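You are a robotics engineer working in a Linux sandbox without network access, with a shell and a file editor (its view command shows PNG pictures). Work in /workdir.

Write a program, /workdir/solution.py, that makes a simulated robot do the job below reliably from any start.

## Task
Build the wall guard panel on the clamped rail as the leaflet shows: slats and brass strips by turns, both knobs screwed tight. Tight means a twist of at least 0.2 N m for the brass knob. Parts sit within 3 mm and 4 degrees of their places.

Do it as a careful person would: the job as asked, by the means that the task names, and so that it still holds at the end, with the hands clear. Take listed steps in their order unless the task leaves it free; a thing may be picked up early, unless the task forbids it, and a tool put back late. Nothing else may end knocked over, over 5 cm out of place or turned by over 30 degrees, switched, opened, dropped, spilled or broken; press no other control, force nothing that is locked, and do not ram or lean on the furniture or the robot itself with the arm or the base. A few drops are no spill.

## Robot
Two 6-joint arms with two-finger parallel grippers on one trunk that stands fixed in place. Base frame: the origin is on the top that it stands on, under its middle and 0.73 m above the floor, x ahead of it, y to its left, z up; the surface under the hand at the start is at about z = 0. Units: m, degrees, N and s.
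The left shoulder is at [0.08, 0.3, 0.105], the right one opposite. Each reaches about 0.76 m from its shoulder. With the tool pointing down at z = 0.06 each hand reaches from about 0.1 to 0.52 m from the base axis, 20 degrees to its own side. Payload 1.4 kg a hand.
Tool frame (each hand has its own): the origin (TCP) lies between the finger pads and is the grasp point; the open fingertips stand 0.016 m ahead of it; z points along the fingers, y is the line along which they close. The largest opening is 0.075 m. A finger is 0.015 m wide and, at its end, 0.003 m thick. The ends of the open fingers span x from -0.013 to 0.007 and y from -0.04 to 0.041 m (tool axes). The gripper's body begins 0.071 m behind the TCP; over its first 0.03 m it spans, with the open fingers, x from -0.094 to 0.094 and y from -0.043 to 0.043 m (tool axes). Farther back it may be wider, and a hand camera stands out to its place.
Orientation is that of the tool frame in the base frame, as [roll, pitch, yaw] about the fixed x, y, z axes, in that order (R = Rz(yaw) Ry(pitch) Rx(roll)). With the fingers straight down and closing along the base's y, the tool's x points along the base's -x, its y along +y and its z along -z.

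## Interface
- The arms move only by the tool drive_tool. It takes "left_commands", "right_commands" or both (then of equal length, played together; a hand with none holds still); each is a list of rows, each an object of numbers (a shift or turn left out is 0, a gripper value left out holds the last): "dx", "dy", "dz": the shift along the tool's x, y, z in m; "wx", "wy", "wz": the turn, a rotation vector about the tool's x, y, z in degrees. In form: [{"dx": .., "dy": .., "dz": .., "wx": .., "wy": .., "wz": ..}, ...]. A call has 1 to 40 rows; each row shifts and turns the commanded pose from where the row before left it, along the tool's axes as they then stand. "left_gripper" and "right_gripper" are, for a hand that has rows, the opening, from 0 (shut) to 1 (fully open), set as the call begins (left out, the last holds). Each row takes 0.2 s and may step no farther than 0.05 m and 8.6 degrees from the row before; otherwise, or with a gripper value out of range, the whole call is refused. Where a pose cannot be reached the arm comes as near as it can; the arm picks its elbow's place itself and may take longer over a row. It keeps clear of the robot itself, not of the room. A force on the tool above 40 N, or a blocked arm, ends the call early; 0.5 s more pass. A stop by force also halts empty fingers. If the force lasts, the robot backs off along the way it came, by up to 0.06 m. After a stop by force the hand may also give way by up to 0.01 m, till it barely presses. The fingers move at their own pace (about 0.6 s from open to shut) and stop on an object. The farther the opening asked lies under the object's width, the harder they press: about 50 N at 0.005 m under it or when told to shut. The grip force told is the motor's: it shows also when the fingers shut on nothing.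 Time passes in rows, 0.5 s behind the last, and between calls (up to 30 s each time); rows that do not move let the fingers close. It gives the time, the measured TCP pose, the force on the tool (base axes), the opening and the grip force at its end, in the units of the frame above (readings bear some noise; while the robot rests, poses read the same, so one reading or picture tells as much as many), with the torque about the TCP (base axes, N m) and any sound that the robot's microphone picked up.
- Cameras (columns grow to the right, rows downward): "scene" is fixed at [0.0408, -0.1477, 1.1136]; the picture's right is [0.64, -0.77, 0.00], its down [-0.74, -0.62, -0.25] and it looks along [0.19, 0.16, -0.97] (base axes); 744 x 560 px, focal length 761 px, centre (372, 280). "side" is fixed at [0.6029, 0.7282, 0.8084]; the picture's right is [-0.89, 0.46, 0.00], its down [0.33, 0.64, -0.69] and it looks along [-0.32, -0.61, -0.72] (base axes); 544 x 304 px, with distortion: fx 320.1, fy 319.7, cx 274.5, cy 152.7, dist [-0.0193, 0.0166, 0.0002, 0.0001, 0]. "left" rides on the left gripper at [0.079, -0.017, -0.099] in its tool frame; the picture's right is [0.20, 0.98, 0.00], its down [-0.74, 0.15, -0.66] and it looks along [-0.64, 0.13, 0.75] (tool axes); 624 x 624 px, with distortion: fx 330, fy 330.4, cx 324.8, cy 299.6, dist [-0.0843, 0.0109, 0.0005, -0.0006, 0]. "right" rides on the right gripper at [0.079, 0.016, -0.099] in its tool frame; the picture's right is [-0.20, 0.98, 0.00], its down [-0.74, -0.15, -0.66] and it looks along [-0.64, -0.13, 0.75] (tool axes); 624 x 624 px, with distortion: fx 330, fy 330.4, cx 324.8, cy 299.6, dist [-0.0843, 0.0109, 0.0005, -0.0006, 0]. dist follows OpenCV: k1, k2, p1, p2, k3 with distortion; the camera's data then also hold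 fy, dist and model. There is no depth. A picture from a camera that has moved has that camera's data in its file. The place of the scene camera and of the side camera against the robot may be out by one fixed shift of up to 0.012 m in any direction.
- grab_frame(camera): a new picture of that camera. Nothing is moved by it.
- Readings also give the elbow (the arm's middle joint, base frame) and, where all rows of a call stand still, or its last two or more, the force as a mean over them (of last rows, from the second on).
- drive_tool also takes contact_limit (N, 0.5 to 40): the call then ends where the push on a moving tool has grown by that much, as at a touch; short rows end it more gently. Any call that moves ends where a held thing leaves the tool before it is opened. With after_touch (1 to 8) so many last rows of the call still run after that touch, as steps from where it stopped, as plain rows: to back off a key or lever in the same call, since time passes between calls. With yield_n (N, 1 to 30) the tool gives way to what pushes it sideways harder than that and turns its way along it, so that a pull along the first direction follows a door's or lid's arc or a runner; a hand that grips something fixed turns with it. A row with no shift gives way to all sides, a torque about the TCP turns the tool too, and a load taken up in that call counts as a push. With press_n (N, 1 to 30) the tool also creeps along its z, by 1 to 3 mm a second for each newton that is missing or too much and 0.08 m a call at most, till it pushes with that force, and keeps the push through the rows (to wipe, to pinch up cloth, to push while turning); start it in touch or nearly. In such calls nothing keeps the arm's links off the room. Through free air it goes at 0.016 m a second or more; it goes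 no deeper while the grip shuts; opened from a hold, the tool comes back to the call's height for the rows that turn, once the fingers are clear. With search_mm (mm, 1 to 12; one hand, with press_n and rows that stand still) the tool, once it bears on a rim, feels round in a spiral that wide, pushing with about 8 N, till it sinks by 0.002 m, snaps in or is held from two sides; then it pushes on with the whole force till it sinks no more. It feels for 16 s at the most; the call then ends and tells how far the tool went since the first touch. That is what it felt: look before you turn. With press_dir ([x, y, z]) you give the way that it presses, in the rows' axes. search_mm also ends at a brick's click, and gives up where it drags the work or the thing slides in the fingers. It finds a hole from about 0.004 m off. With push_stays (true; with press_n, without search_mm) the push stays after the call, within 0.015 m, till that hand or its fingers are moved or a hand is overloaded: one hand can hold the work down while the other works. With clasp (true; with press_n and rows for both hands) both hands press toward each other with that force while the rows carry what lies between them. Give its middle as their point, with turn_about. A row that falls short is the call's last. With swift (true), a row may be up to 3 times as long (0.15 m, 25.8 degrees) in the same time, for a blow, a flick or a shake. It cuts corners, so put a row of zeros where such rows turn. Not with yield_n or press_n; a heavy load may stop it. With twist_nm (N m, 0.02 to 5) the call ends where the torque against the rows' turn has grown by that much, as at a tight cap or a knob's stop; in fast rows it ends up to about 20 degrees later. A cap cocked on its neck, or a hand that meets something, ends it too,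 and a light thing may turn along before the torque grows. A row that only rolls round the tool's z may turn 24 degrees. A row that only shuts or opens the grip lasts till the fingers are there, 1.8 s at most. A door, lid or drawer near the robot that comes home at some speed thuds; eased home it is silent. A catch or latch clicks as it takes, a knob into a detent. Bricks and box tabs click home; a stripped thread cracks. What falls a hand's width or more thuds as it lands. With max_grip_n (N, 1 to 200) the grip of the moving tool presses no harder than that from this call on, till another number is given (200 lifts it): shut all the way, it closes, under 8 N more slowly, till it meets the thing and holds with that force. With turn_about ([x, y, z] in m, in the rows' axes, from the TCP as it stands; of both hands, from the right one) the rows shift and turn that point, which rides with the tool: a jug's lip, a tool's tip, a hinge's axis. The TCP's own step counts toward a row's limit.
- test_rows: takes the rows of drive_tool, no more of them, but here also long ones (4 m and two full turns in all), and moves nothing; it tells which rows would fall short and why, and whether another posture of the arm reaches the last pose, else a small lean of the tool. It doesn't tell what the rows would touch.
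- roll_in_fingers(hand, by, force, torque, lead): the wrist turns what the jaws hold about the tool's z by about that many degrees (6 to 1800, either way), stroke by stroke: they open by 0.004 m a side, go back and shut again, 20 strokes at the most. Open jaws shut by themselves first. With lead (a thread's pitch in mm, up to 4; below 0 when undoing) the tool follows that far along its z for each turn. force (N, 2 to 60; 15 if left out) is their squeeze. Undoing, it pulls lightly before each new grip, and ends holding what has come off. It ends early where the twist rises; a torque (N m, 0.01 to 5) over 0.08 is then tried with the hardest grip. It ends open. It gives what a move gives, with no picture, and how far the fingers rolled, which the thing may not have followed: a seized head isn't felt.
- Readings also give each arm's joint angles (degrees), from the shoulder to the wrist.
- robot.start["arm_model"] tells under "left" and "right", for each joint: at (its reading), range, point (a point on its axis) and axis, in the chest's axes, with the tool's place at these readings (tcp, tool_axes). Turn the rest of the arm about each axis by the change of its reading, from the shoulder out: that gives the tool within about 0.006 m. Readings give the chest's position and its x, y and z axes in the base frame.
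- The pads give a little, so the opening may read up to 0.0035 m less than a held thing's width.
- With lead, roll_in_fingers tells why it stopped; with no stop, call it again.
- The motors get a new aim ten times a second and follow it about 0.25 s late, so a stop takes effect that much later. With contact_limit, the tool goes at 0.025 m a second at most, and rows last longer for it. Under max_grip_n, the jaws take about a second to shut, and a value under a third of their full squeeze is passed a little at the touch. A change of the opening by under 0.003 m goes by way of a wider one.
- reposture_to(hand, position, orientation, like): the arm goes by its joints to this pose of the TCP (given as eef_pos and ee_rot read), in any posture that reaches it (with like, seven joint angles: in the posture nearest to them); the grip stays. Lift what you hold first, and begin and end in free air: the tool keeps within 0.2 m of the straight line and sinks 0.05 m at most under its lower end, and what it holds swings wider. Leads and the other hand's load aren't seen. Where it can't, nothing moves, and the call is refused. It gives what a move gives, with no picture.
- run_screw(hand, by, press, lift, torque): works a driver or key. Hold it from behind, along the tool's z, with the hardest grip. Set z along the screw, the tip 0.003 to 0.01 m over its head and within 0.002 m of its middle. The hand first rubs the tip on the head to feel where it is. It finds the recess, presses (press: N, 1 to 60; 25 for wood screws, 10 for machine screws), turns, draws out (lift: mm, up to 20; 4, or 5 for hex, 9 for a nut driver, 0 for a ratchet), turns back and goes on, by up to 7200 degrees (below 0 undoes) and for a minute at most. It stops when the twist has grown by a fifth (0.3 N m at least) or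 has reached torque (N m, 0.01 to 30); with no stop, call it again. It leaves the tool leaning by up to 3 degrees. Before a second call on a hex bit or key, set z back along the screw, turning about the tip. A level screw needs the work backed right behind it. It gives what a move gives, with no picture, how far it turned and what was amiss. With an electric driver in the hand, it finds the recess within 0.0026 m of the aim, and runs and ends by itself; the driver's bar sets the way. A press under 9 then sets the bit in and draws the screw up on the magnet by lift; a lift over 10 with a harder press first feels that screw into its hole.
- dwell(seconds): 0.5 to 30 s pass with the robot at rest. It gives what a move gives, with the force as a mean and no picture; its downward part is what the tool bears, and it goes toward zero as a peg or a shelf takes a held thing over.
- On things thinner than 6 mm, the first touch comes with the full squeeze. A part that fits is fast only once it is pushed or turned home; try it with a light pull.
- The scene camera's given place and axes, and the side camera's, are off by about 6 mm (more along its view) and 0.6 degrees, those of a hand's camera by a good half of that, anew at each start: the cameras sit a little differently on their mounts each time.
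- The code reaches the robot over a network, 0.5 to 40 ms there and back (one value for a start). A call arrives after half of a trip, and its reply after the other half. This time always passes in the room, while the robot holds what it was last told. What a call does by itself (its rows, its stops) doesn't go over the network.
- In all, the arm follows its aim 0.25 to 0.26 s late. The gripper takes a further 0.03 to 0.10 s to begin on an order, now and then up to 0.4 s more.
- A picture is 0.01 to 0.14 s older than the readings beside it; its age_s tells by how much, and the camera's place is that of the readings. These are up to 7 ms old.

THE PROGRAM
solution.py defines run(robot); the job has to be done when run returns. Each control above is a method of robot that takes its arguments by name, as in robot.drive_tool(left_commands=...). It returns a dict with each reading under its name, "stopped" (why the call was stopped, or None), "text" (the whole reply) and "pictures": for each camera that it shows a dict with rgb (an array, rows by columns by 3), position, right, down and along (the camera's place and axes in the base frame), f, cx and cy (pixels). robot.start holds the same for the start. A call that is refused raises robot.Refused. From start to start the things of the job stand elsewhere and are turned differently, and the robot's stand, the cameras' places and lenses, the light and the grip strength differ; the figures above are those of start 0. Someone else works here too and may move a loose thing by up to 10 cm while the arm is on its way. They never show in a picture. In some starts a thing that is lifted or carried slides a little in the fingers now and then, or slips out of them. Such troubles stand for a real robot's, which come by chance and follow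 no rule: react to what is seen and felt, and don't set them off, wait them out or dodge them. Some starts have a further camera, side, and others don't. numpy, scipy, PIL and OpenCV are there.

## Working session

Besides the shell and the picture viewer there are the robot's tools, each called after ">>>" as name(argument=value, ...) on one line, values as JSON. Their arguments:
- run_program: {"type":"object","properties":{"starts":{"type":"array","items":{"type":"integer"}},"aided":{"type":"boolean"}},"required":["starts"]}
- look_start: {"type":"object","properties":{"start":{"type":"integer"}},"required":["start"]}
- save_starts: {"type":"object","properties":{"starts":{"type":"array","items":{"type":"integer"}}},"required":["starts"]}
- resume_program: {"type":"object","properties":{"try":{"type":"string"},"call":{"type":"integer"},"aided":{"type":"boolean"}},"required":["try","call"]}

Start 0 reads:
time: 0.0
left_eef_pos: [0.398, 0.2962, 0.1095]
left_ee_rot: [-179.6, -1.2, 179.9]
left_wrist_force: [0.4, 0.0, 0.1]
left_wrist_torque: [0.0, 0.0, -0.02]
left_grip_width: 0.075
left_grasp_force: 0.1
left_joint angles: [0.4, 25.8, 0.0, 76.6, 78.8, 89.6, 0.3]
left_elbow: [0.1949, 0.2988, 0.3431]
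right_eef_pos: [0.3979, -0.2965, 0.1178]
right_ee_rot: [179.8, -2.0, 179.9]
right_wrist_force: [-0.2, 0.1, -0.4]
right_wrist_torque: [0.01, -0.02, 0.01]
right_grip_width: 0.075
right_grasp_force: 0.1
right_joint angles: [0.4, 26.6, 0.0, 73.6, 81.7, 89.8, 0.5]
right_elbow: [0.1979, -0.299, 0.3409]
chest position: [-0.0001, 0.0001, 0.105]
chest axes: [[1.0, 0.0, 0.0], [0.0, 1.0, 0.0], [0.0, 0.0, 1.0]]
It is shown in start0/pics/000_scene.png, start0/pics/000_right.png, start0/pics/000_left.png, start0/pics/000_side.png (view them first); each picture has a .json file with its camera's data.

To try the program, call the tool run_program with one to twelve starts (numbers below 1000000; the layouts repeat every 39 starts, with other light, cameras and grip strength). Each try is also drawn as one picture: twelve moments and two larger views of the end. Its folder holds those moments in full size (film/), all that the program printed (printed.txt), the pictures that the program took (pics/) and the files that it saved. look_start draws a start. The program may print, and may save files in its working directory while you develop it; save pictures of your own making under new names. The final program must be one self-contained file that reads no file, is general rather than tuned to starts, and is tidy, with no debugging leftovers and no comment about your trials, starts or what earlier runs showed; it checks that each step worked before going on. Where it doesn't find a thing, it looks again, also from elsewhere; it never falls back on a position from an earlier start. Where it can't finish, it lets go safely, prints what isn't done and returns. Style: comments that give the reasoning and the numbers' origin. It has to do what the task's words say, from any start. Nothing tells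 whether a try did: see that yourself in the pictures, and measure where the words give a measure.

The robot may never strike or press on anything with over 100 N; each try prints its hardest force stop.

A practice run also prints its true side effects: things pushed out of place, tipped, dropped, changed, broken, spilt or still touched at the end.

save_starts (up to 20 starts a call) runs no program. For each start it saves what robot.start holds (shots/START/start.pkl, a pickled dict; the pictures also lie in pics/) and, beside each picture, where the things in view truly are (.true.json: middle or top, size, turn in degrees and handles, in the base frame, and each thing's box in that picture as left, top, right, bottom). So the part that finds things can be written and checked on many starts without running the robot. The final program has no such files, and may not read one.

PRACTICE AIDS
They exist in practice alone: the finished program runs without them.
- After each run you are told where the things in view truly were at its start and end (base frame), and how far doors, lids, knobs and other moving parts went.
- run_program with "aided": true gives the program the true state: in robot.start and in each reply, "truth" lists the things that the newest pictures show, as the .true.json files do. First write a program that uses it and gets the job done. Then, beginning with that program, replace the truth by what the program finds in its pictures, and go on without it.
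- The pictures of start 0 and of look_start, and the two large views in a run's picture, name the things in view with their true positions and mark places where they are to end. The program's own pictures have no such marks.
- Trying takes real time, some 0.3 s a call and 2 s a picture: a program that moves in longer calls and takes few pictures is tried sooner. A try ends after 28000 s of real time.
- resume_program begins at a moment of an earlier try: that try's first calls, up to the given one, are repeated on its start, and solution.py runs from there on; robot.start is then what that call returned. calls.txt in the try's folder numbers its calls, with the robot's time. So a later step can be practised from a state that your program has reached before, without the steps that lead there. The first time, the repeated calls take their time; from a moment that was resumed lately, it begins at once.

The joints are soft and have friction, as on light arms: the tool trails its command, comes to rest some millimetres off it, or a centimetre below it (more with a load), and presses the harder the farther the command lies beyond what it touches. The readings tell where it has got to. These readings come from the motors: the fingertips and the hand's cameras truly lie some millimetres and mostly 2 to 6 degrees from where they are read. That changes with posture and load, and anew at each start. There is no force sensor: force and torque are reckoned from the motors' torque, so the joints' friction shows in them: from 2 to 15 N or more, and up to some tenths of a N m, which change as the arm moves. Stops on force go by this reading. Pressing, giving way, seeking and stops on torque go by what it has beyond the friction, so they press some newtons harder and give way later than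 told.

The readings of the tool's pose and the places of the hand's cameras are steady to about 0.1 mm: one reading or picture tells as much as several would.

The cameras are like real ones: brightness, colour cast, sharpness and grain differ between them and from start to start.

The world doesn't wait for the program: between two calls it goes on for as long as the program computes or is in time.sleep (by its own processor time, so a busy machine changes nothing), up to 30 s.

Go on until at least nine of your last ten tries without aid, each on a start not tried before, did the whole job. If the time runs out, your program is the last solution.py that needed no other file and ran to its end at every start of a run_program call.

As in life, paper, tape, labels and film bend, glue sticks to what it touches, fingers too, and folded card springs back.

```bash
cd /workdir; ls -laR . | head -60; for f in start0/pics/*.json; do echo $f; cat $f; echo; done; nproc; free -g; python3 -c "import cv2,numpy,scipy,sys;print(cv2.__version__,numpy.__version__,scipy.__version__,sys.version)"
```

```text
.:
total 16
drwxr-xr-x  4 agent agent 4096 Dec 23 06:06 .
drwxr-xr-x 22 root  root  4096 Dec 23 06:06 ..
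drwxr-xr-x  2 agent agent 4096 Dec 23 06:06 pics
drwxr-xr-x  3 agent agent 4096 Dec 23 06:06 start0

./pics:
total 8
drwxr-xr-x 2 agent agent 4096 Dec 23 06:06 .
drwxr-xr-x 4 agent agent 4096 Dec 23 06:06 ..

./start0:
total 12
drwxr-xr-x 3 agent agent 4096 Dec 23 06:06 .
drwxr-xr-x 4 agent agent 4096 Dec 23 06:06 ..
drwxr-xr-x 2 agent agent 4096 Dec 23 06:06 pics

./start0/pics:
total 1944
drwxr-xr-x 2 agent agent   4096 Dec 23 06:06 .
drwxr-xr-x 3 agent agent   4096 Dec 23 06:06 ..
-rw-r--r-- 1 agent agent    277 Jan  1  1970 000_left.json
-rw-r--r-- 1 agent agent 520230 Jan  1  1970 000_left.png
-rw-r--r-- 1 agent agent    278 Jan  1  1970 000_right.json
-rw-r--r-- 1 agent agent 578806 Jan  1  1970 000_right.png
-rw-r--r-- 1 agent agent    198 Jan  1  1970 000_scene.json
-rw-r--r-- 1 agent agent 598216 Jan  1  1970 000_scene.png
-rw-r--r-- 1 agent agent    275 Jan  1  1970 000_side.json
-rw-r--r-- 1 agent agent 257167 Jan  1  1970 000_side.png
start0/pics/000_left.json
{"position": [0.3214, 0.2809, 0.2099], "right": [-0.2015, 0.9795, -0.002], "down": [0.7527, 0.1561, 0.6395], "along": [0.6267, 0.1274, -0.7687], "f": 330.0, "cx": 324.8, "cy": 299.6, "fy": 330.4, "dist": [-0.0843, 0.0109, 0.0005, -0.0006, 0], "model": "radial", "age_s": 0.046}
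start0/pics/000_right.json
{"position": [0.3221, -0.2812, 0.2197], "right": [0.204, 0.979, -0.0037], "down": [0.7613, -0.1562, 0.6293], "along": [0.6154, -0.1311, -0.7772], "f": 330.0, "cx": 324.8, "cy": 299.6, "fy": 330.4, "dist": [-0.0843, 0.0109, 0.0005, -0.0006, 0], "model": "radial", "age_s": 0.046}
start0/pics/000_scene.json
{"position": [0.0408, -0.1477, 1.1136], "right": [0.6427, -0.7661, 0.0], "down": [-0.7425, -0.6228, -0.2467], "along": [0.189, 0.1585, -0.9691], "f": 761.1, "cx": 372.0, "cy": 280.0, "age_s": 0.026}
start0/pics/000_side.json
{"position": [0.6029, 0.7282, 0.8084], "right": [-0.8884, 0.4591, 0.0], "down": [0.3318, 0.6421, -0.6911], "along": [-0.3173, -0.614, -0.7227], "f": 320.1, "cx": 274.5, "cy": 152.7, "fy": 319.7, "dist": [-0.0193, 0.0166, 0.0002, 0.0001, 0], "model": "radial", "age_s": 0.036}
2
               total        used        free      shared  buff/cache   available
Mem:               3           0           3           0           0           3
Swap:              0           0           0
4.12.0 2.3.5 1.16.1 3.13.15 (main, Aug  5 2026, 12:25:43) [GCC 15.3.0]
```

View /workdir/start0/pics/000_scene.png

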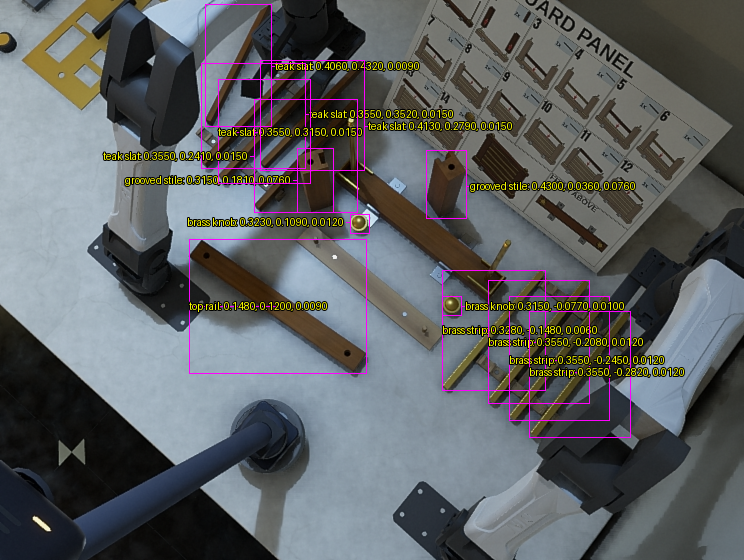

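View /workdir/start0/pics/000_right.png

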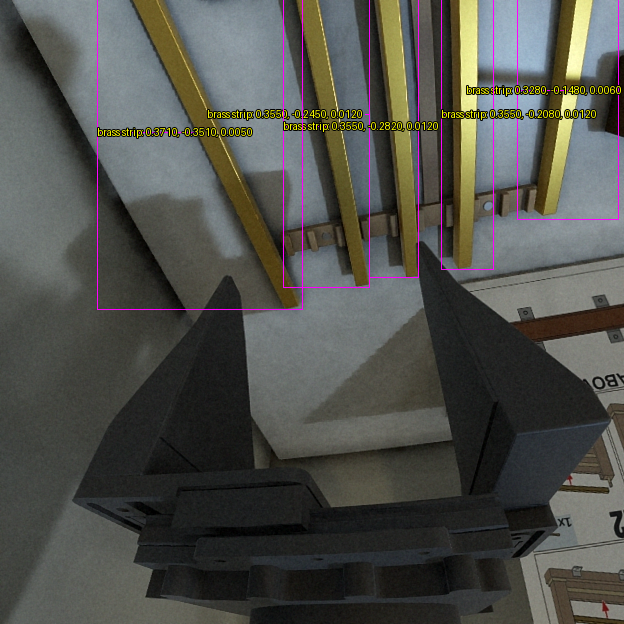

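View /workdir/start0/pics/000_left.png

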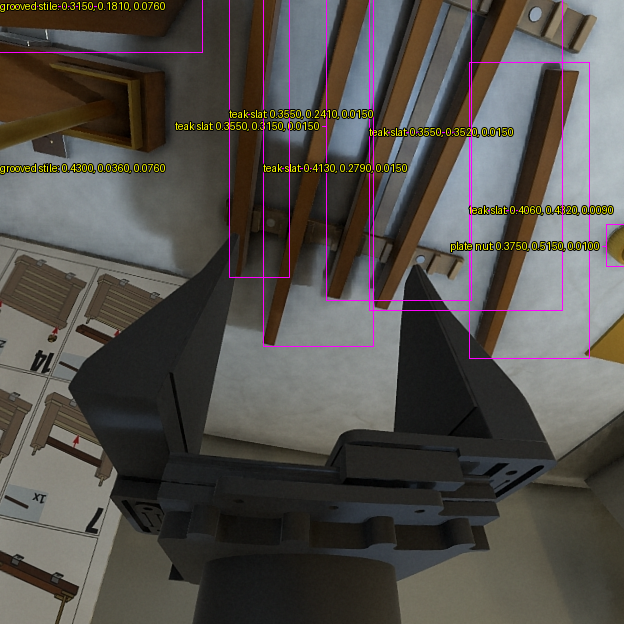

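View /workdir/start0/pics/000_side.png

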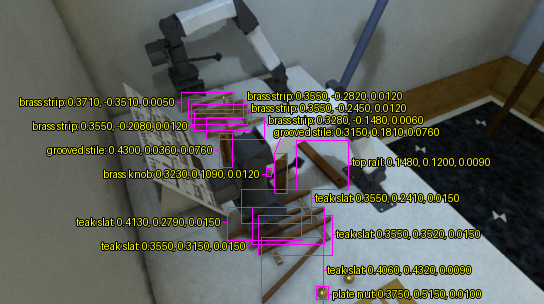

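>>> save_starts(starts=[0,1,2,3,4,5,6,7,8,9,10,11,12,13,14,15,16,17,18,19])

```text
shots/0: start.pkl, pics/000_scene.true.json, pics/000_right.true.json, pics/000_left.true.json, pics/000_side.true.json
shots/1: start.pkl, pics/000_scene.true.json, pics/000_right.true.json, pics/000_left.true.json, pics/000_side.true.json
shots/2: start.pkl, pics/000_scene.true.json, pics/000_right.true.json, pics/000_left.true.json, pics/000_side.true.json
shots/3: start.pkl, pics/000_scene.true.json, pics/000_right.true.json, pics/000_left.true.json, pics/000_side.true.json
shots/4: start.pkl, pics/000_scene.true.json, pics/000_right.true.json, pics/000_left.true.json, pics/000_side.true.json
shots/5: start.pkl, pics/000_scene.true.json, pics/000_right.true.json, pics/000_left.true.json, pics/000_side.true.json
shots/6: start.pkl, pics/000_scene.true.json, pics/000_right.true.json, pics/000_left.true.json, pics/000_side.true.json
shots/7: start.pkl, pics/000_scene.true.json, pics/000_right.true.json, pics/000_left.true.json, pics/000_side.true.json
shots/8: start.pkl, pics/000_scene.true.json, pics/000_right.true.json, pics/000_left.true.json, pics/000_side.true.json
shots/9: start.pkl, pics/000_scene.true.json, pics/000_right.true.json, pics/000_left.true.json, pics/000_side.true.json
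shots/10: start.pkl, pics/000_scene.true.json, pics/000_right.true.json, pics/000_left.true.json, pics/000_side.true.json
shots/11: start.pkl, pics/000_scene.true.json, pics/000_right.true.json, pics/000_left.true.json, pics/000_side.true.json
shots/12: start.pkl, pics/000_scene.true.json, pics/000_right.true.json, pics/000_left.true.json, pics/000_side.true.json
shots/13: start.pkl, pics/000_scene.true.json, pics/000_right.true.json, pics/000_left.true.json, pics/000_side.true.json
shots/14: start.pkl, pics/000_scene.true.json, pics/000_right.true.json, pics/000_left.true.json, pics/000_side.true.json
shots/15: start.pkl, pics/000_scene.true.json, pics/000_right.true.json, pics/000_left.true.json, pics/000_side.true.json
shots/16: start.pkl, pics/000_scene.true.json, pics/000_right.true.json, pics/000_left.true.json, pics/000_side.true.json
shots/17: start.pkl, pics/000_scene.true.json, pics/000_right.true.json, pics/000_left.true.json, pics/000_side.true.json
shots/18: start.pkl, pics/000_scene.true.json, pics/000_right.true.json, pics/000_left.true.json, pics/000_side.true.json
shots/19: start.pkl, pics/000_scene.true.json, pics/000_right.true.json, pics/000_left.true.json, pics/000_side.true.json
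```

```bash
cd /workdir; ls -R shots/0; cat shots/0/pics/000_scene.true.json; echo; python3 -c "
import pickle
d=pickle.load(open('shots/0/start.pkl','rb'))
for k,v in d.items():
    if k=='pictures':
        for c,p in v.items(): print(c,{a:(b if a!='rgb' else b.shape) for a,b in p.items()})
    else: print(k,repr(v))
"
```

```text
shots/0:
pics
start.pkl

shots/0/pics:
000_left.json
000_left.png
000_left.true.json
000_right.json
000_right.png
000_right.true.json
000_scene.json
000_scene.png
000_scene.true.json
000_side.json
000_side.png
000_side.true.json
{"time_s": 0.0, "things": [{"name": "grooved stile", "centre": [0.315, 0.181, 0.076], "size": [0.036, 0.028, 0.152], "yaw": -32.0, "tilt": 0, "foot_top_z": [0.0, 0.152], "box": [297, 148, 333, 212]}, {"name": "grooved stile", "centre": [0.43, 0.036, 0.076], "size": [0.036, 0.028, 0.152], "yaw": 71.0, "tilt": 0, "foot_top_z": [0.0, 0.152], "box": [426, 150, 466, 218]}, {"name": "teak slat", "centre": [0.406, 0.432, 0.009], "size": [0.228, 0.01, 0.018], "yaw": -162.0, "tilt": 0, "foot_top_z": [0.0, 0.018], "box": [205, 4, 271, 126]}, {"name": "brass strip", "centre": [0.328, -0.148, 0.006], "size": [0.228, 0.01, 0.012], "yaw": -1.0, "tilt": 0, "foot_top_z": [0.0, 0.012], "box": [442, 270, 545, 390]}, {"name": "teak slat", "centre": [0.355, 0.352, 0.015], "size": [0.228, 0.01, 0.018], "yaw": 0.0, "tilt": 0, "foot_top_z": [0.006, 0.024], "box": [201, 63, 305, 168]}, {"name": "brass strip", "centre": [0.355, -0.208, 0.012], "size": [0.228, 0.01, 0.012], "yaw": 0.0, "tilt": 0, "foot_top_z": [0.006, 0.018], "box": [488, 280, 589, 403]}, {"name": "teak slat", "centre": [0.355, 0.315, 0.015], "size": [0.228, 0.01, 0.018], "yaw": 0.0, "tilt": 0, "foot_top_z": [0.006, 0.024], "box": [218, 79, 310, 183]}, {"name": "brass strip",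 "centre": [0.355, -0.245, 0.012], "size": [0.228, 0.01, 0.012], "yaw": 0.0, "tilt": 0, "foot_top_z": [0.006, 0.018], "box": [509, 296, 609, 420]}, {"name": "teak slat", "centre": [0.413, 0.279, 0.015], "size": [0.228, 0.01, 0.018], "yaw": -2.0, "tilt": 3, "foot_top_z": [0.0, 0.029], "box": [260, 60, 364, 170]}, {"name": "brass strip", "centre": [0.355, -0.282, 0.012], "size": [0.228, 0.01, 0.012], "yaw": 0.0, "tilt": 0, "foot_top_z": [0.006, 0.018], "box": [529, 311, 630, 437]}, {"name": "teak slat", "centre": [0.355, 0.241, 0.015], "size": [0.228, 0.01, 0.018], "yaw": 0.0, "tilt": 0, "foot_top_z": [0.006, 0.024], "box": [254, 99, 357, 212]}, {"name": "brass strip", "centre": [0.371, -0.351, 0.005], "size": [0.228, 0.01, 0.012], "yaw": 5.0, "tilt": 90, "foot_top_z": [0.0, 0.01]}, {"name": "top rail", "centre": [0.148, 0.12, 0.009], "size": [0.3, 0.032, 0.018], "yaw": -85.0, "tilt": 0, "foot_top_z": [0.0, 0.018], "box": [189, 239, 366, 373]}, {"name": "brass knob", "centre": [0.323, 0.109, 0.012], "size": [0.027, 0.027, 0.02], "yaw": 119.0, "tilt": 9, "foot_top_z": [-0.001, 0.025], "box": [350, 214, 369, 233]}, {"name": "brass knob", "centre": [0.315, -0.077, 0.01], "size": [0.027, 0.027, 0.02], "yaw": -34.0, "tilt": 0, "foot_top_z": [0.0, 0.02], "box": [442, 296, 461, 315]}, {"name": "plate nut", "centre": [0.375, 0.515, 0.01], "size": [0.027, 0.027, 0.02], "yaw": 90.0, "tilt": 0, "foot_top_z": [0.0, 0.02]}]}
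stopped None
text 'time: 0.0\nleft_eef_pos: [0.398, 0.2962, 0.1095]\nleft_ee_rot: [-179.6, -1.2, 179.9]\nleft_wrist_force: [0.4, 0.0, 0.1]\nleft_wrist_torque: [0.0, 0.0, -0.02]\nleft_grip_width: 0.075\nleft_grasp_force: 0.1\nleft_joint angles: [0.4, 25.8, 0.0, 76.6, 78.8, 89.6, 0.3]\nleft_elbow: [0.1949, 0.2988, 0.3431]\nright_eef_pos: [0.3979, -0.2965, 0.1178]\nright_ee_rot: [179.8, -2.0, 179.9]\nright_wrist_force: [-0.2, 0.1, -0.4]\nright_wrist_torque: [0.01, -0.02, 0.01]\nright_grip_width: 0.075\nright_grasp_force: 0.1\nright_joint angles: [0.4, 26.6, 0.0, 73.6, 81.7, 89.8, 0.5]\nright_elbow: [0.1979, -0.299, 0.3409]\nchest position: [-0.0001, 0.0001, 0.105]\nchest axes: [[1.0, 0.0, 0.0], [0.0, 1.0, 0.0], [0.0, 0.0, 1.0]]'
time 0.0
left_eef_pos [0.398, 0.2962, 0.1095]
left_ee_rot [-179.6, -1.2, 179.9]
left_wrist_force [0.4, 0.0, 0.1]
left_wrist_torque [0.0, 0.0, -0.02]
left_grip_width 0.075
left_grasp_force 0.1
left_joint angles [0.4, 25.8, 0.0, 76.6, 78.8, 89.6, 0.3]
left_elbow [0.1949, 0.2988, 0.3431]
right_eef_pos [0.3979, -0.2965, 0.1178]
right_ee_rot [179.8, -2.0, 179.9]
right_wrist_force [-0.2, 0.1, -0.4]
right_wrist_torque [0.01, -0.02, 0.01]
right_grip_width 0.075
right_grasp_force 0.1
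right_joint angles [0.4, 26.6, 0.0, 73.6, 81.7, 89.8, 0.5]
right_elbow [0.1979, -0.299, 0.3409]
chest position [-0.0001, 0.0001, 0.105]
chest axes [[1.0, 0.0, 0.0], [0.0, 1.0, 0.0], [0.0, 0.0, 1.0]]
scene {'position': array([ 0.0408, -0.1477,  1.1136]), 'right': array([ 0.6427, -0.7661,  0.    ]), 'down': array([-0.7425, -0.6228, -0.2467]), 'along': array([ 0.189 ,  0.1585, -0.9691]), 'f': 761.1, 'cx': 372.0, 'cy': 280.0, 'age_s': 0.026, 'rgb': (560, 744, 3)}
right {'position': array([ 0.3221, -0.2812,  0.2197]), 'right': array([ 0.204 ,  0.979 , -0.0037]), 'down': array([ 0.7613, -0.1562,  0.6293]), 'along': array([ 0.6154, -0.1311, -0.7772]), 'f': 330.0, 'cx': 324.8, 'cy': 299.6, 'fy': 330.4, 'dist': array([-0.0843,  0.0109,  0.0005, -0.0006,  0.    ]), 'model': 'radial', 'age_s': 0.046, 'rgb': (624, 624, 3)}
left {'position': array([0.3214, 0.2809, 0.2099]), 'right': array([-0.2015,  0.9795, -0.002 ]), 'down': array([0.7527, 0.1561, 0.6395]), 'along': array([ 0.6267,  0.1274, -0.7687]), 'f': 330.0, 'cx': 324.8, 'cy': 299.6, 'fy': 330.4, 'dist': array([-0.0843,  0.0109,  0.0005, -0.0006,  0.    ]), 'model': 'radial', 'age_s': 0.046, 'rgb': (624, 624, 3)}
side {'position': array([0.6029, 0.7282, 0.8084]), 'right': array([-0.8884,  0.4591,  0.    ]), 'down': array([ 0.3318,  0.6421, -0.6911]), 'along': array([-0.3173, -0.614 , -0.7227]), 'f': 320.1, 'cx': 274.5, 'cy': 152.7, 'fy': 319.7, 'dist': array([-0.0193,  0.0166,  0.0002,  0.0001,  0.    ]), 'model': 'radial', 'age_s': 0.036, 'rgb': (304, 544, 3)}
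arm_model {'left': {'at': [0.4, 25.77, 0.0, 76.63, 78.77, 89.62, 0.33], 'range': [[-148.0, 173.0], [-88.0, 118.0], [0.0, 0.0], [2.0, 175.0], [-88.0, 88.0], [2.0, 178.0], [-118.0, 118.0]], 'point': [[0.06, 0.3, -0.0409], [0.08, 0.2998, 0.0], [0.08, 0.2998, 0.0], [0.1948, 0.299, 0.2378], [0.4469, 0.2973, 0.2438], [0.4849, 0.297, 0.169], [0.4447, 0.2971, 0.1345]], 'axis': [[0.0, 0.0, -1.0], [0.007, 1.0, 0.0], [0.0, 0.0, 0.0], [0.007, 1.0, 0.0], [0.007, 1.0, 0.0], [0.9998, -0.007, -0.0205], [0.0205, 0.0066, 0.9998]], 'slides': [False, False, False, False, False, False, False], 'tcp': [0.398, 0.2963, 0.0044], 'tool_axes': [[-0.9998, 0.0012, 0.0205], [0.0011, 1.0, -0.0066], [-0.0205, -0.0066, -0.9998]]}, 'right': {'at': [0.4, 26.65, 0.0, 73.6, 81.74, 89.77, 0.46], 'range': [[-148.0, 173.0], [-88.0, 118.0], [0.0, 0.0], [2.0, 175.0], [-88.0, 88.0], [2.0, 178.0], [-118.0, 118.0]], 'point': [[0.06, -0.3, -0.0409], [0.08, -0.2998, 0.0], [0.08, -0.2998, 0.0], [0.1984, -0.299, 0.236], [0.4502, -0.2972, 0.2514], [0.4871, -0.297, 0.1761], [0.4464, -0.2971, 0.1422]], 'axis': [[0.0, 0.0, 1.0], [-0.007, 1.0, 0.0], [0.0, 0.0, 0.0], [-0.007, 1.0, 0.0], [-0.007, 1.0, 0.0], [-0.9994, -0.007, 0.0347], [-0.0347, 0.0037, -0.9994]], 'slides': [False, False, False, False, False, False, False], 'tcp': [0.3978, -0.2966, 0.0128], 'tool_axes': [[-0.9994, 0.0009, 0.0347], [0.001, 1.0, 0.0037], [-0.0347, 0.0037, -0.9994]]}}
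```

View /workdir/shots/0/pics/000_scene.png

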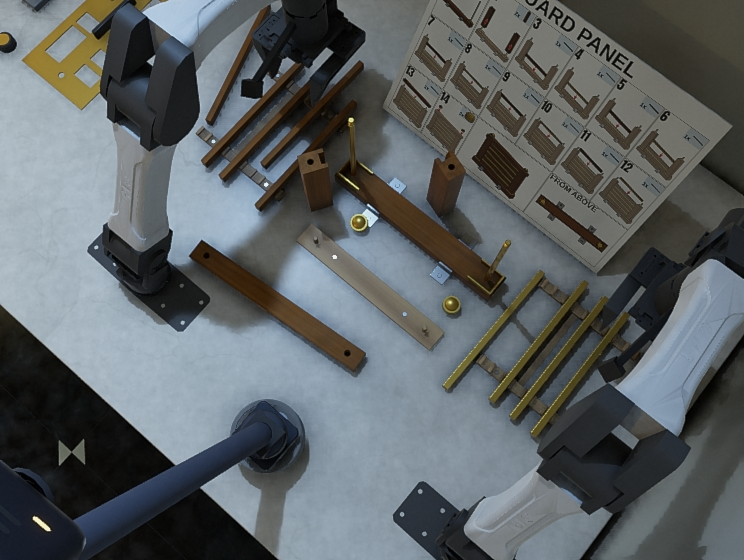

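```bash
cd /workdir; mkdir -p tmp; python3 -c "
import cv2,numpy as np
im=cv2.imread('shots/0/pics/000_scene.png')
cv2.imwrite('tmp/a.png',cv2.resize(im[90:380,270:560],None,fx=4,fy=4,interpolation=cv2.INTER_CUBIC))
cv2.imwrite('tmp/b.png',cv2.resize(im[0:280,380:744],None,fx=4,fy=4,interpolation=cv2.INTER_CUBIC))
ims=[cv2.imread(f'shots/{i}/pics/000_scene.png') for i in range(1,7)]
print([i.shape for i in ims])
cv2.imwrite('tmp/c.png',np.vstack([np.hstack(ims[0:2]),np.hstack(ims[2:4]),np.hstack(ims[4:6])]))
"
```

```text
[(560, 744, 3), (560, 744, 3), (560, 744, 3), (560, 744, 3), (560, 744, 3), (560, 744, 3)]
```

View /workdir/tmp/a.png

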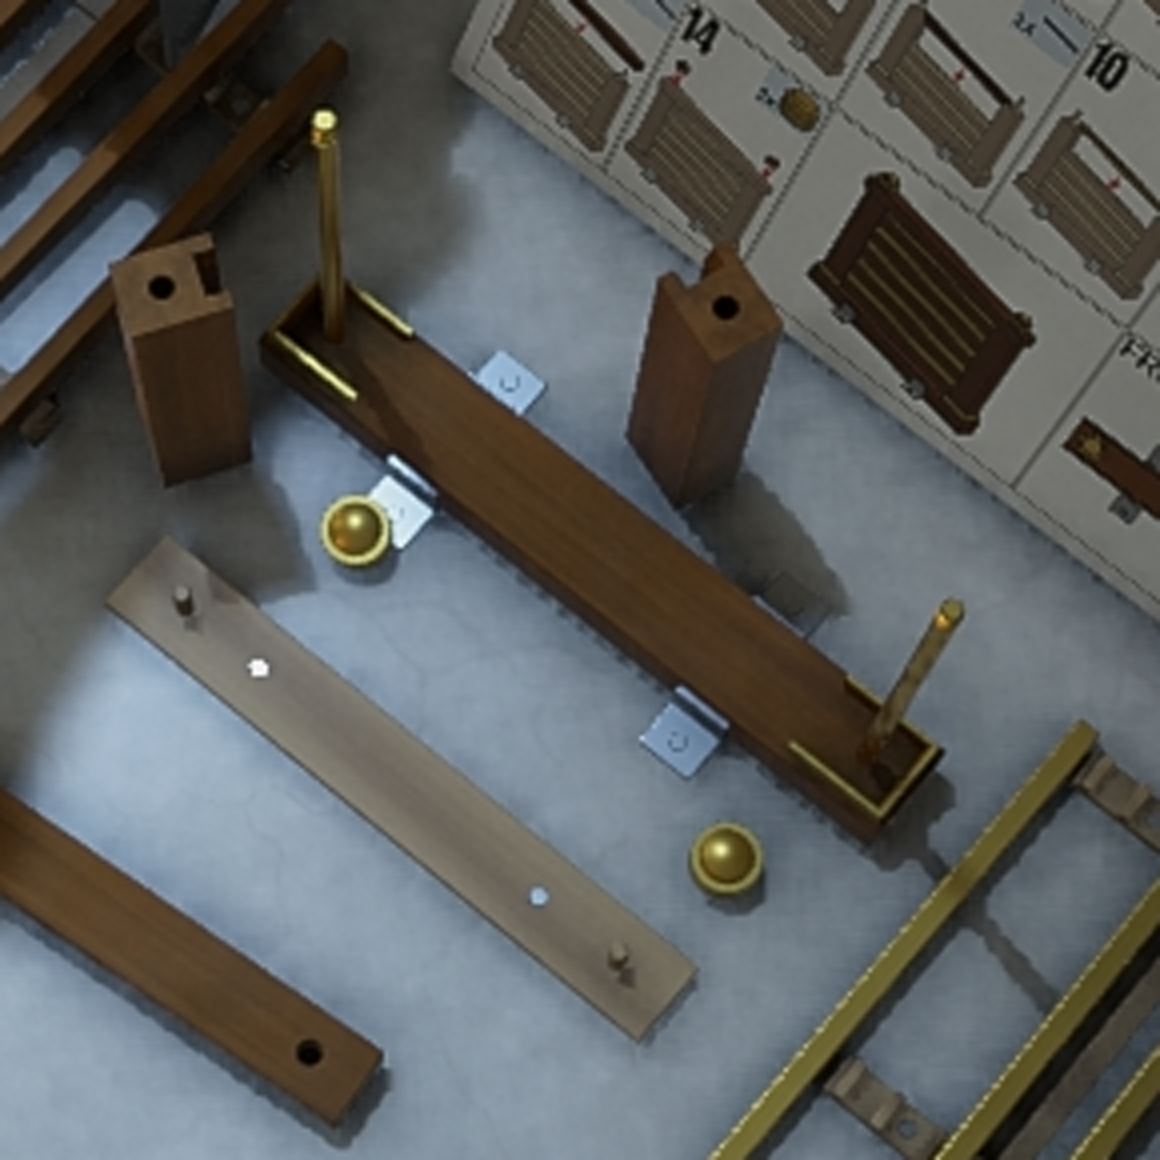

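View /workdir/tmp/b.png

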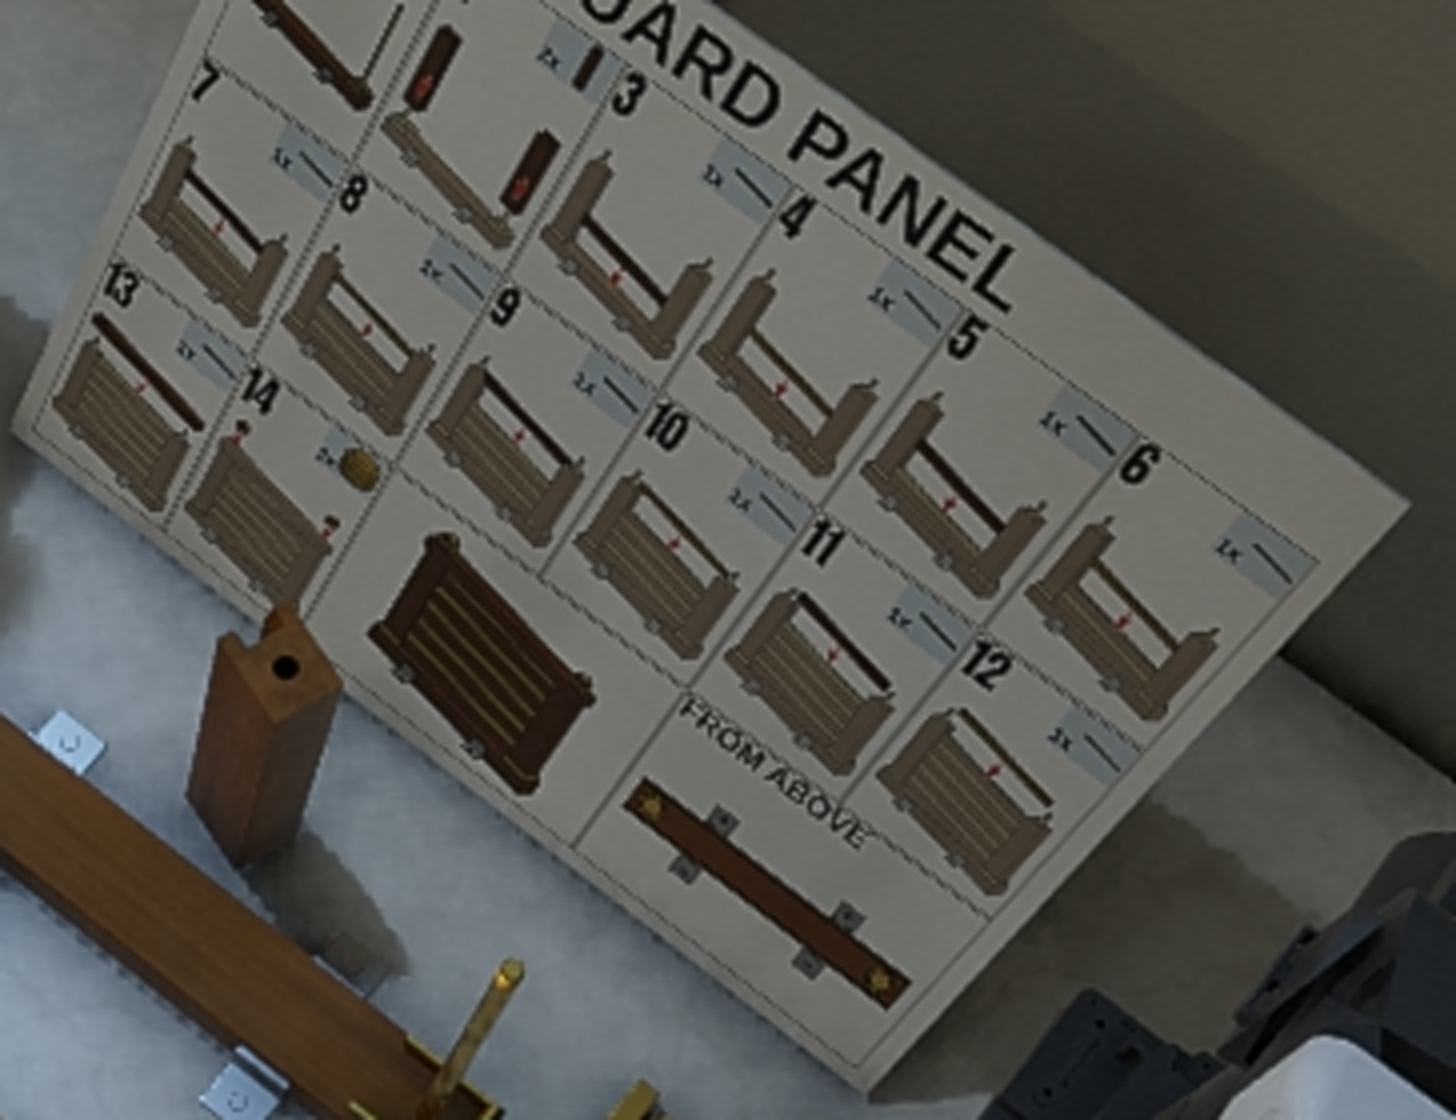

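View /workdir/tmp/c.png

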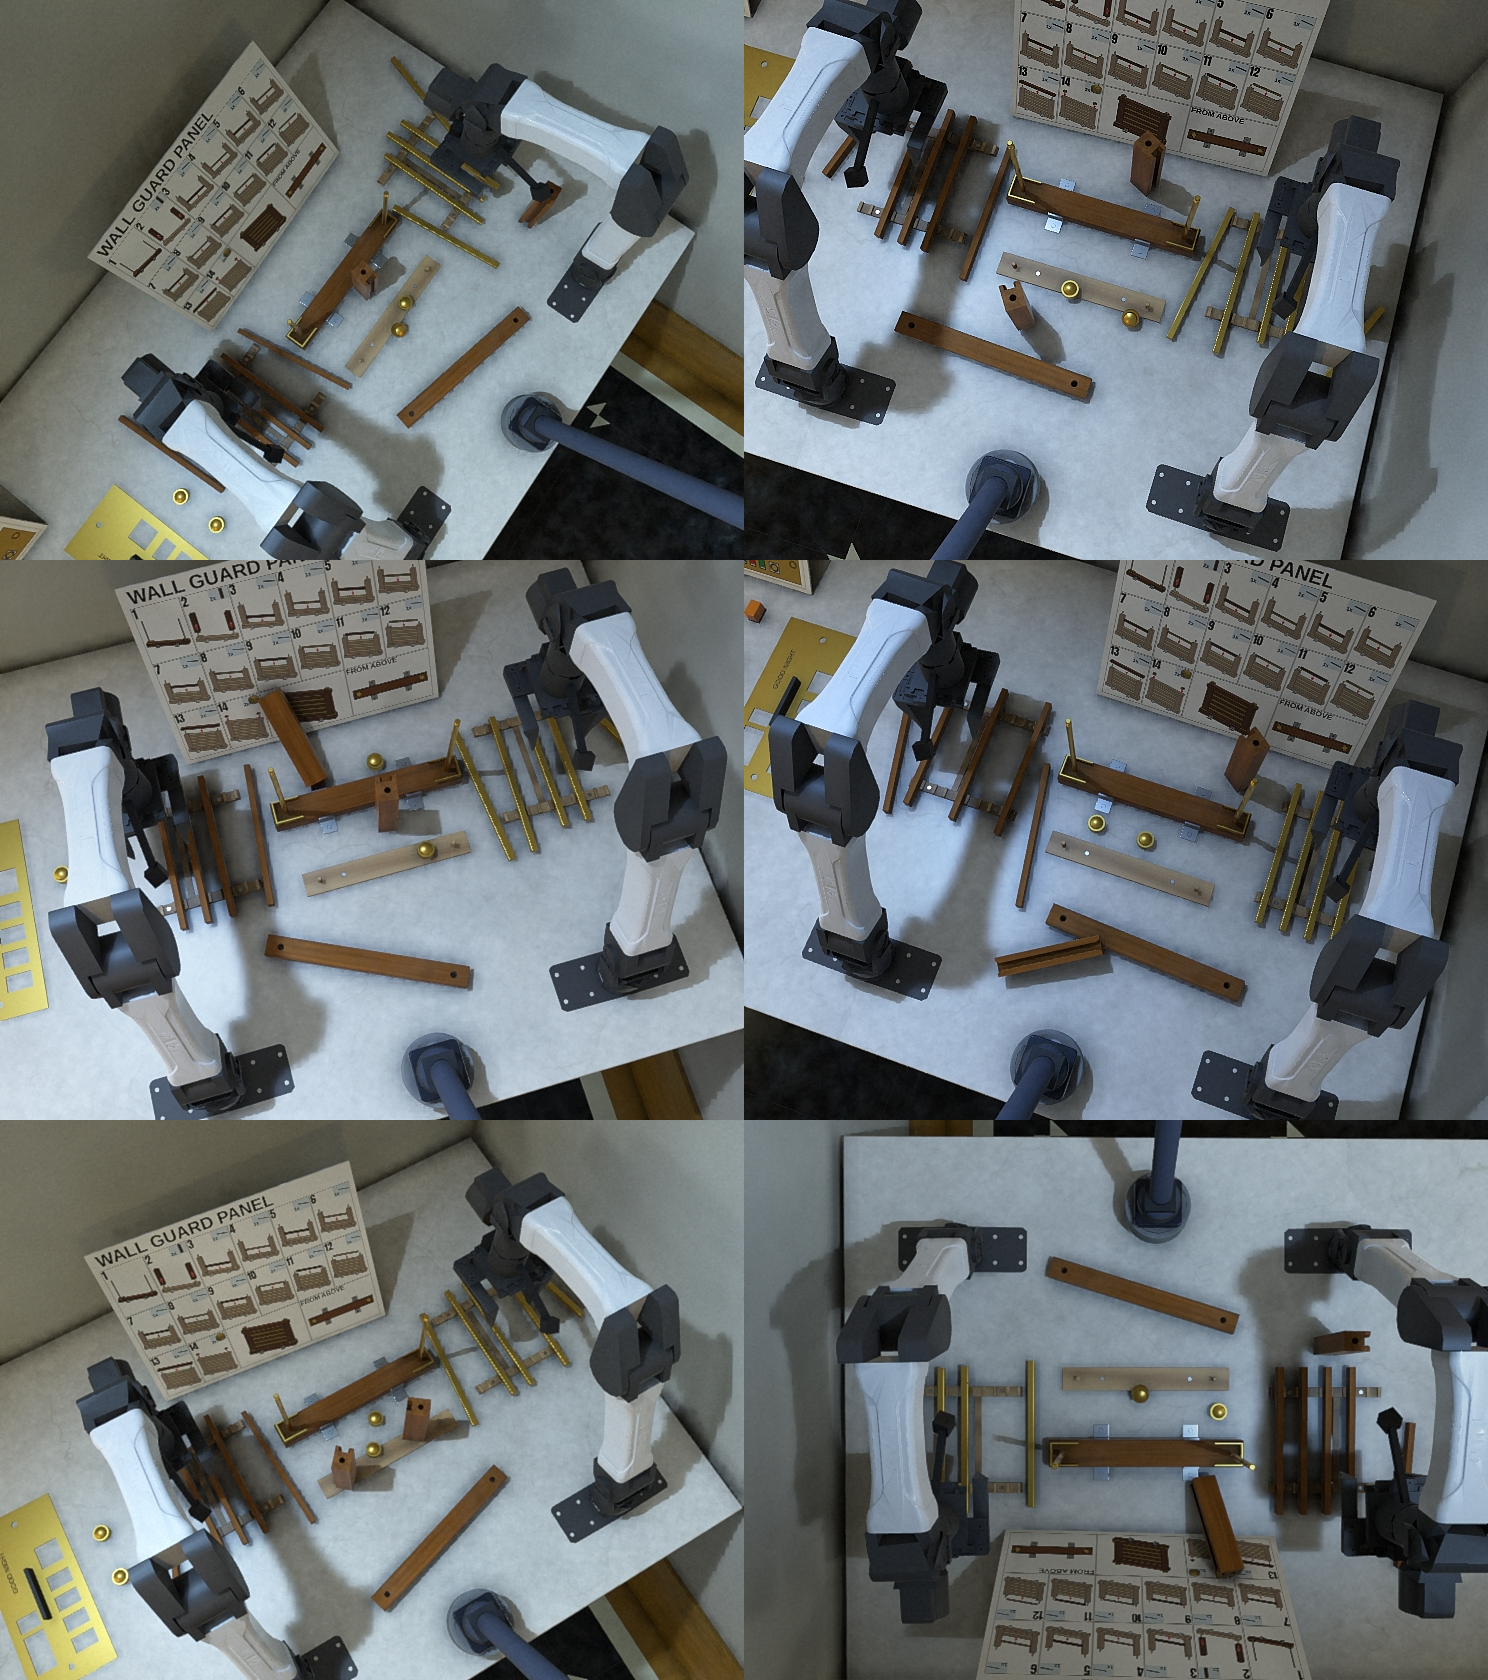

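>>> save_starts(starts=[20,21,22,23,24,25,26,27,28,29,30,31,32,33,34,35,36,37,38,39])

```text
shots/20: start.pkl, pics/000_scene.true.json, pics/000_right.true.json, pics/000_left.true.json, pics/000_side.true.json
shots/21: start.pkl, pics/000_scene.true.json, pics/000_right.true.json, pics/000_left.true.json, pics/000_side.true.json
shots/22: start.pkl, pics/000_scene.true.json, pics/000_right.true.json, pics/000_left.true.json, pics/000_side.true.json
shots/23: start.pkl, pics/000_scene.true.json, pics/000_right.true.json, pics/000_left.true.json, pics/000_side.true.json
shots/24: start.pkl, pics/000_scene.true.json, pics/000_right.true.json, pics/000_left.true.json, pics/000_side.true.json
shots/25: start.pkl, pics/000_scene.true.json, pics/000_right.true.json, pics/000_left.true.json, pics/000_side.true.json
shots/26: start.pkl, pics/000_scene.true.json, pics/000_right.true.json, pics/000_left.true.json, pics/000_side.true.json
shots/27: start.pkl, pics/000_scene.true.json, pics/000_right.true.json, pics/000_left.true.json, pics/000_side.true.json
shots/28: start.pkl, pics/000_scene.true.json, pics/000_right.true.json, pics/000_left.true.json, pics/000_side.true.json
shots/29: start.pkl, pics/000_scene.true.json, pics/000_right.true.json, pics/000_left.true.json, pics/000_side.true.json
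shots/30: start.pkl, pics/000_scene.true.json, pics/000_right.true.json, pics/000_left.true.json, pics/000_side.true.json
shots/31: start.pkl, pics/000_scene.true.json, pics/000_right.true.json, pics/000_left.true.json, pics/000_side.true.json
shots/32: start.pkl, pics/000_scene.true.json, pics/000_right.true.json, pics/000_left.true.json, pics/000_side.true.json
shots/33: start.pkl, pics/000_scene.true.json, pics/000_right.true.json, pics/000_left.true.json, pics/000_side.true.json
shots/34: start.pkl, pics/000_scene.true.json, pics/000_right.true.json, pics/000_left.true.json, pics/000_side.true.json
shots/35: start.pkl, pics/000_scene.true.json, pics/000_right.true.json, pics/000_left.true.json, pics/000_side.true.json
shots/36: start.pkl, pics/000_scene.true.json, pics/000_right.true.json, pics/000_left.true.json, pics/000_side.true.json
shots/37: start.pkl, pics/000_scene.true.json, pics/000_right.true.json, pics/000_left.true.json, pics/000_side.true.json
shots/38: start.pkl, pics/000_scene.true.json, pics/000_right.true.json, pics/000_left.true.json, pics/000_side.true.json
shots/39: start.pkl, pics/000_scene.true.json, pics/000_right.true.json, pics/000_left.true.json, pics/000_side.true.json
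```

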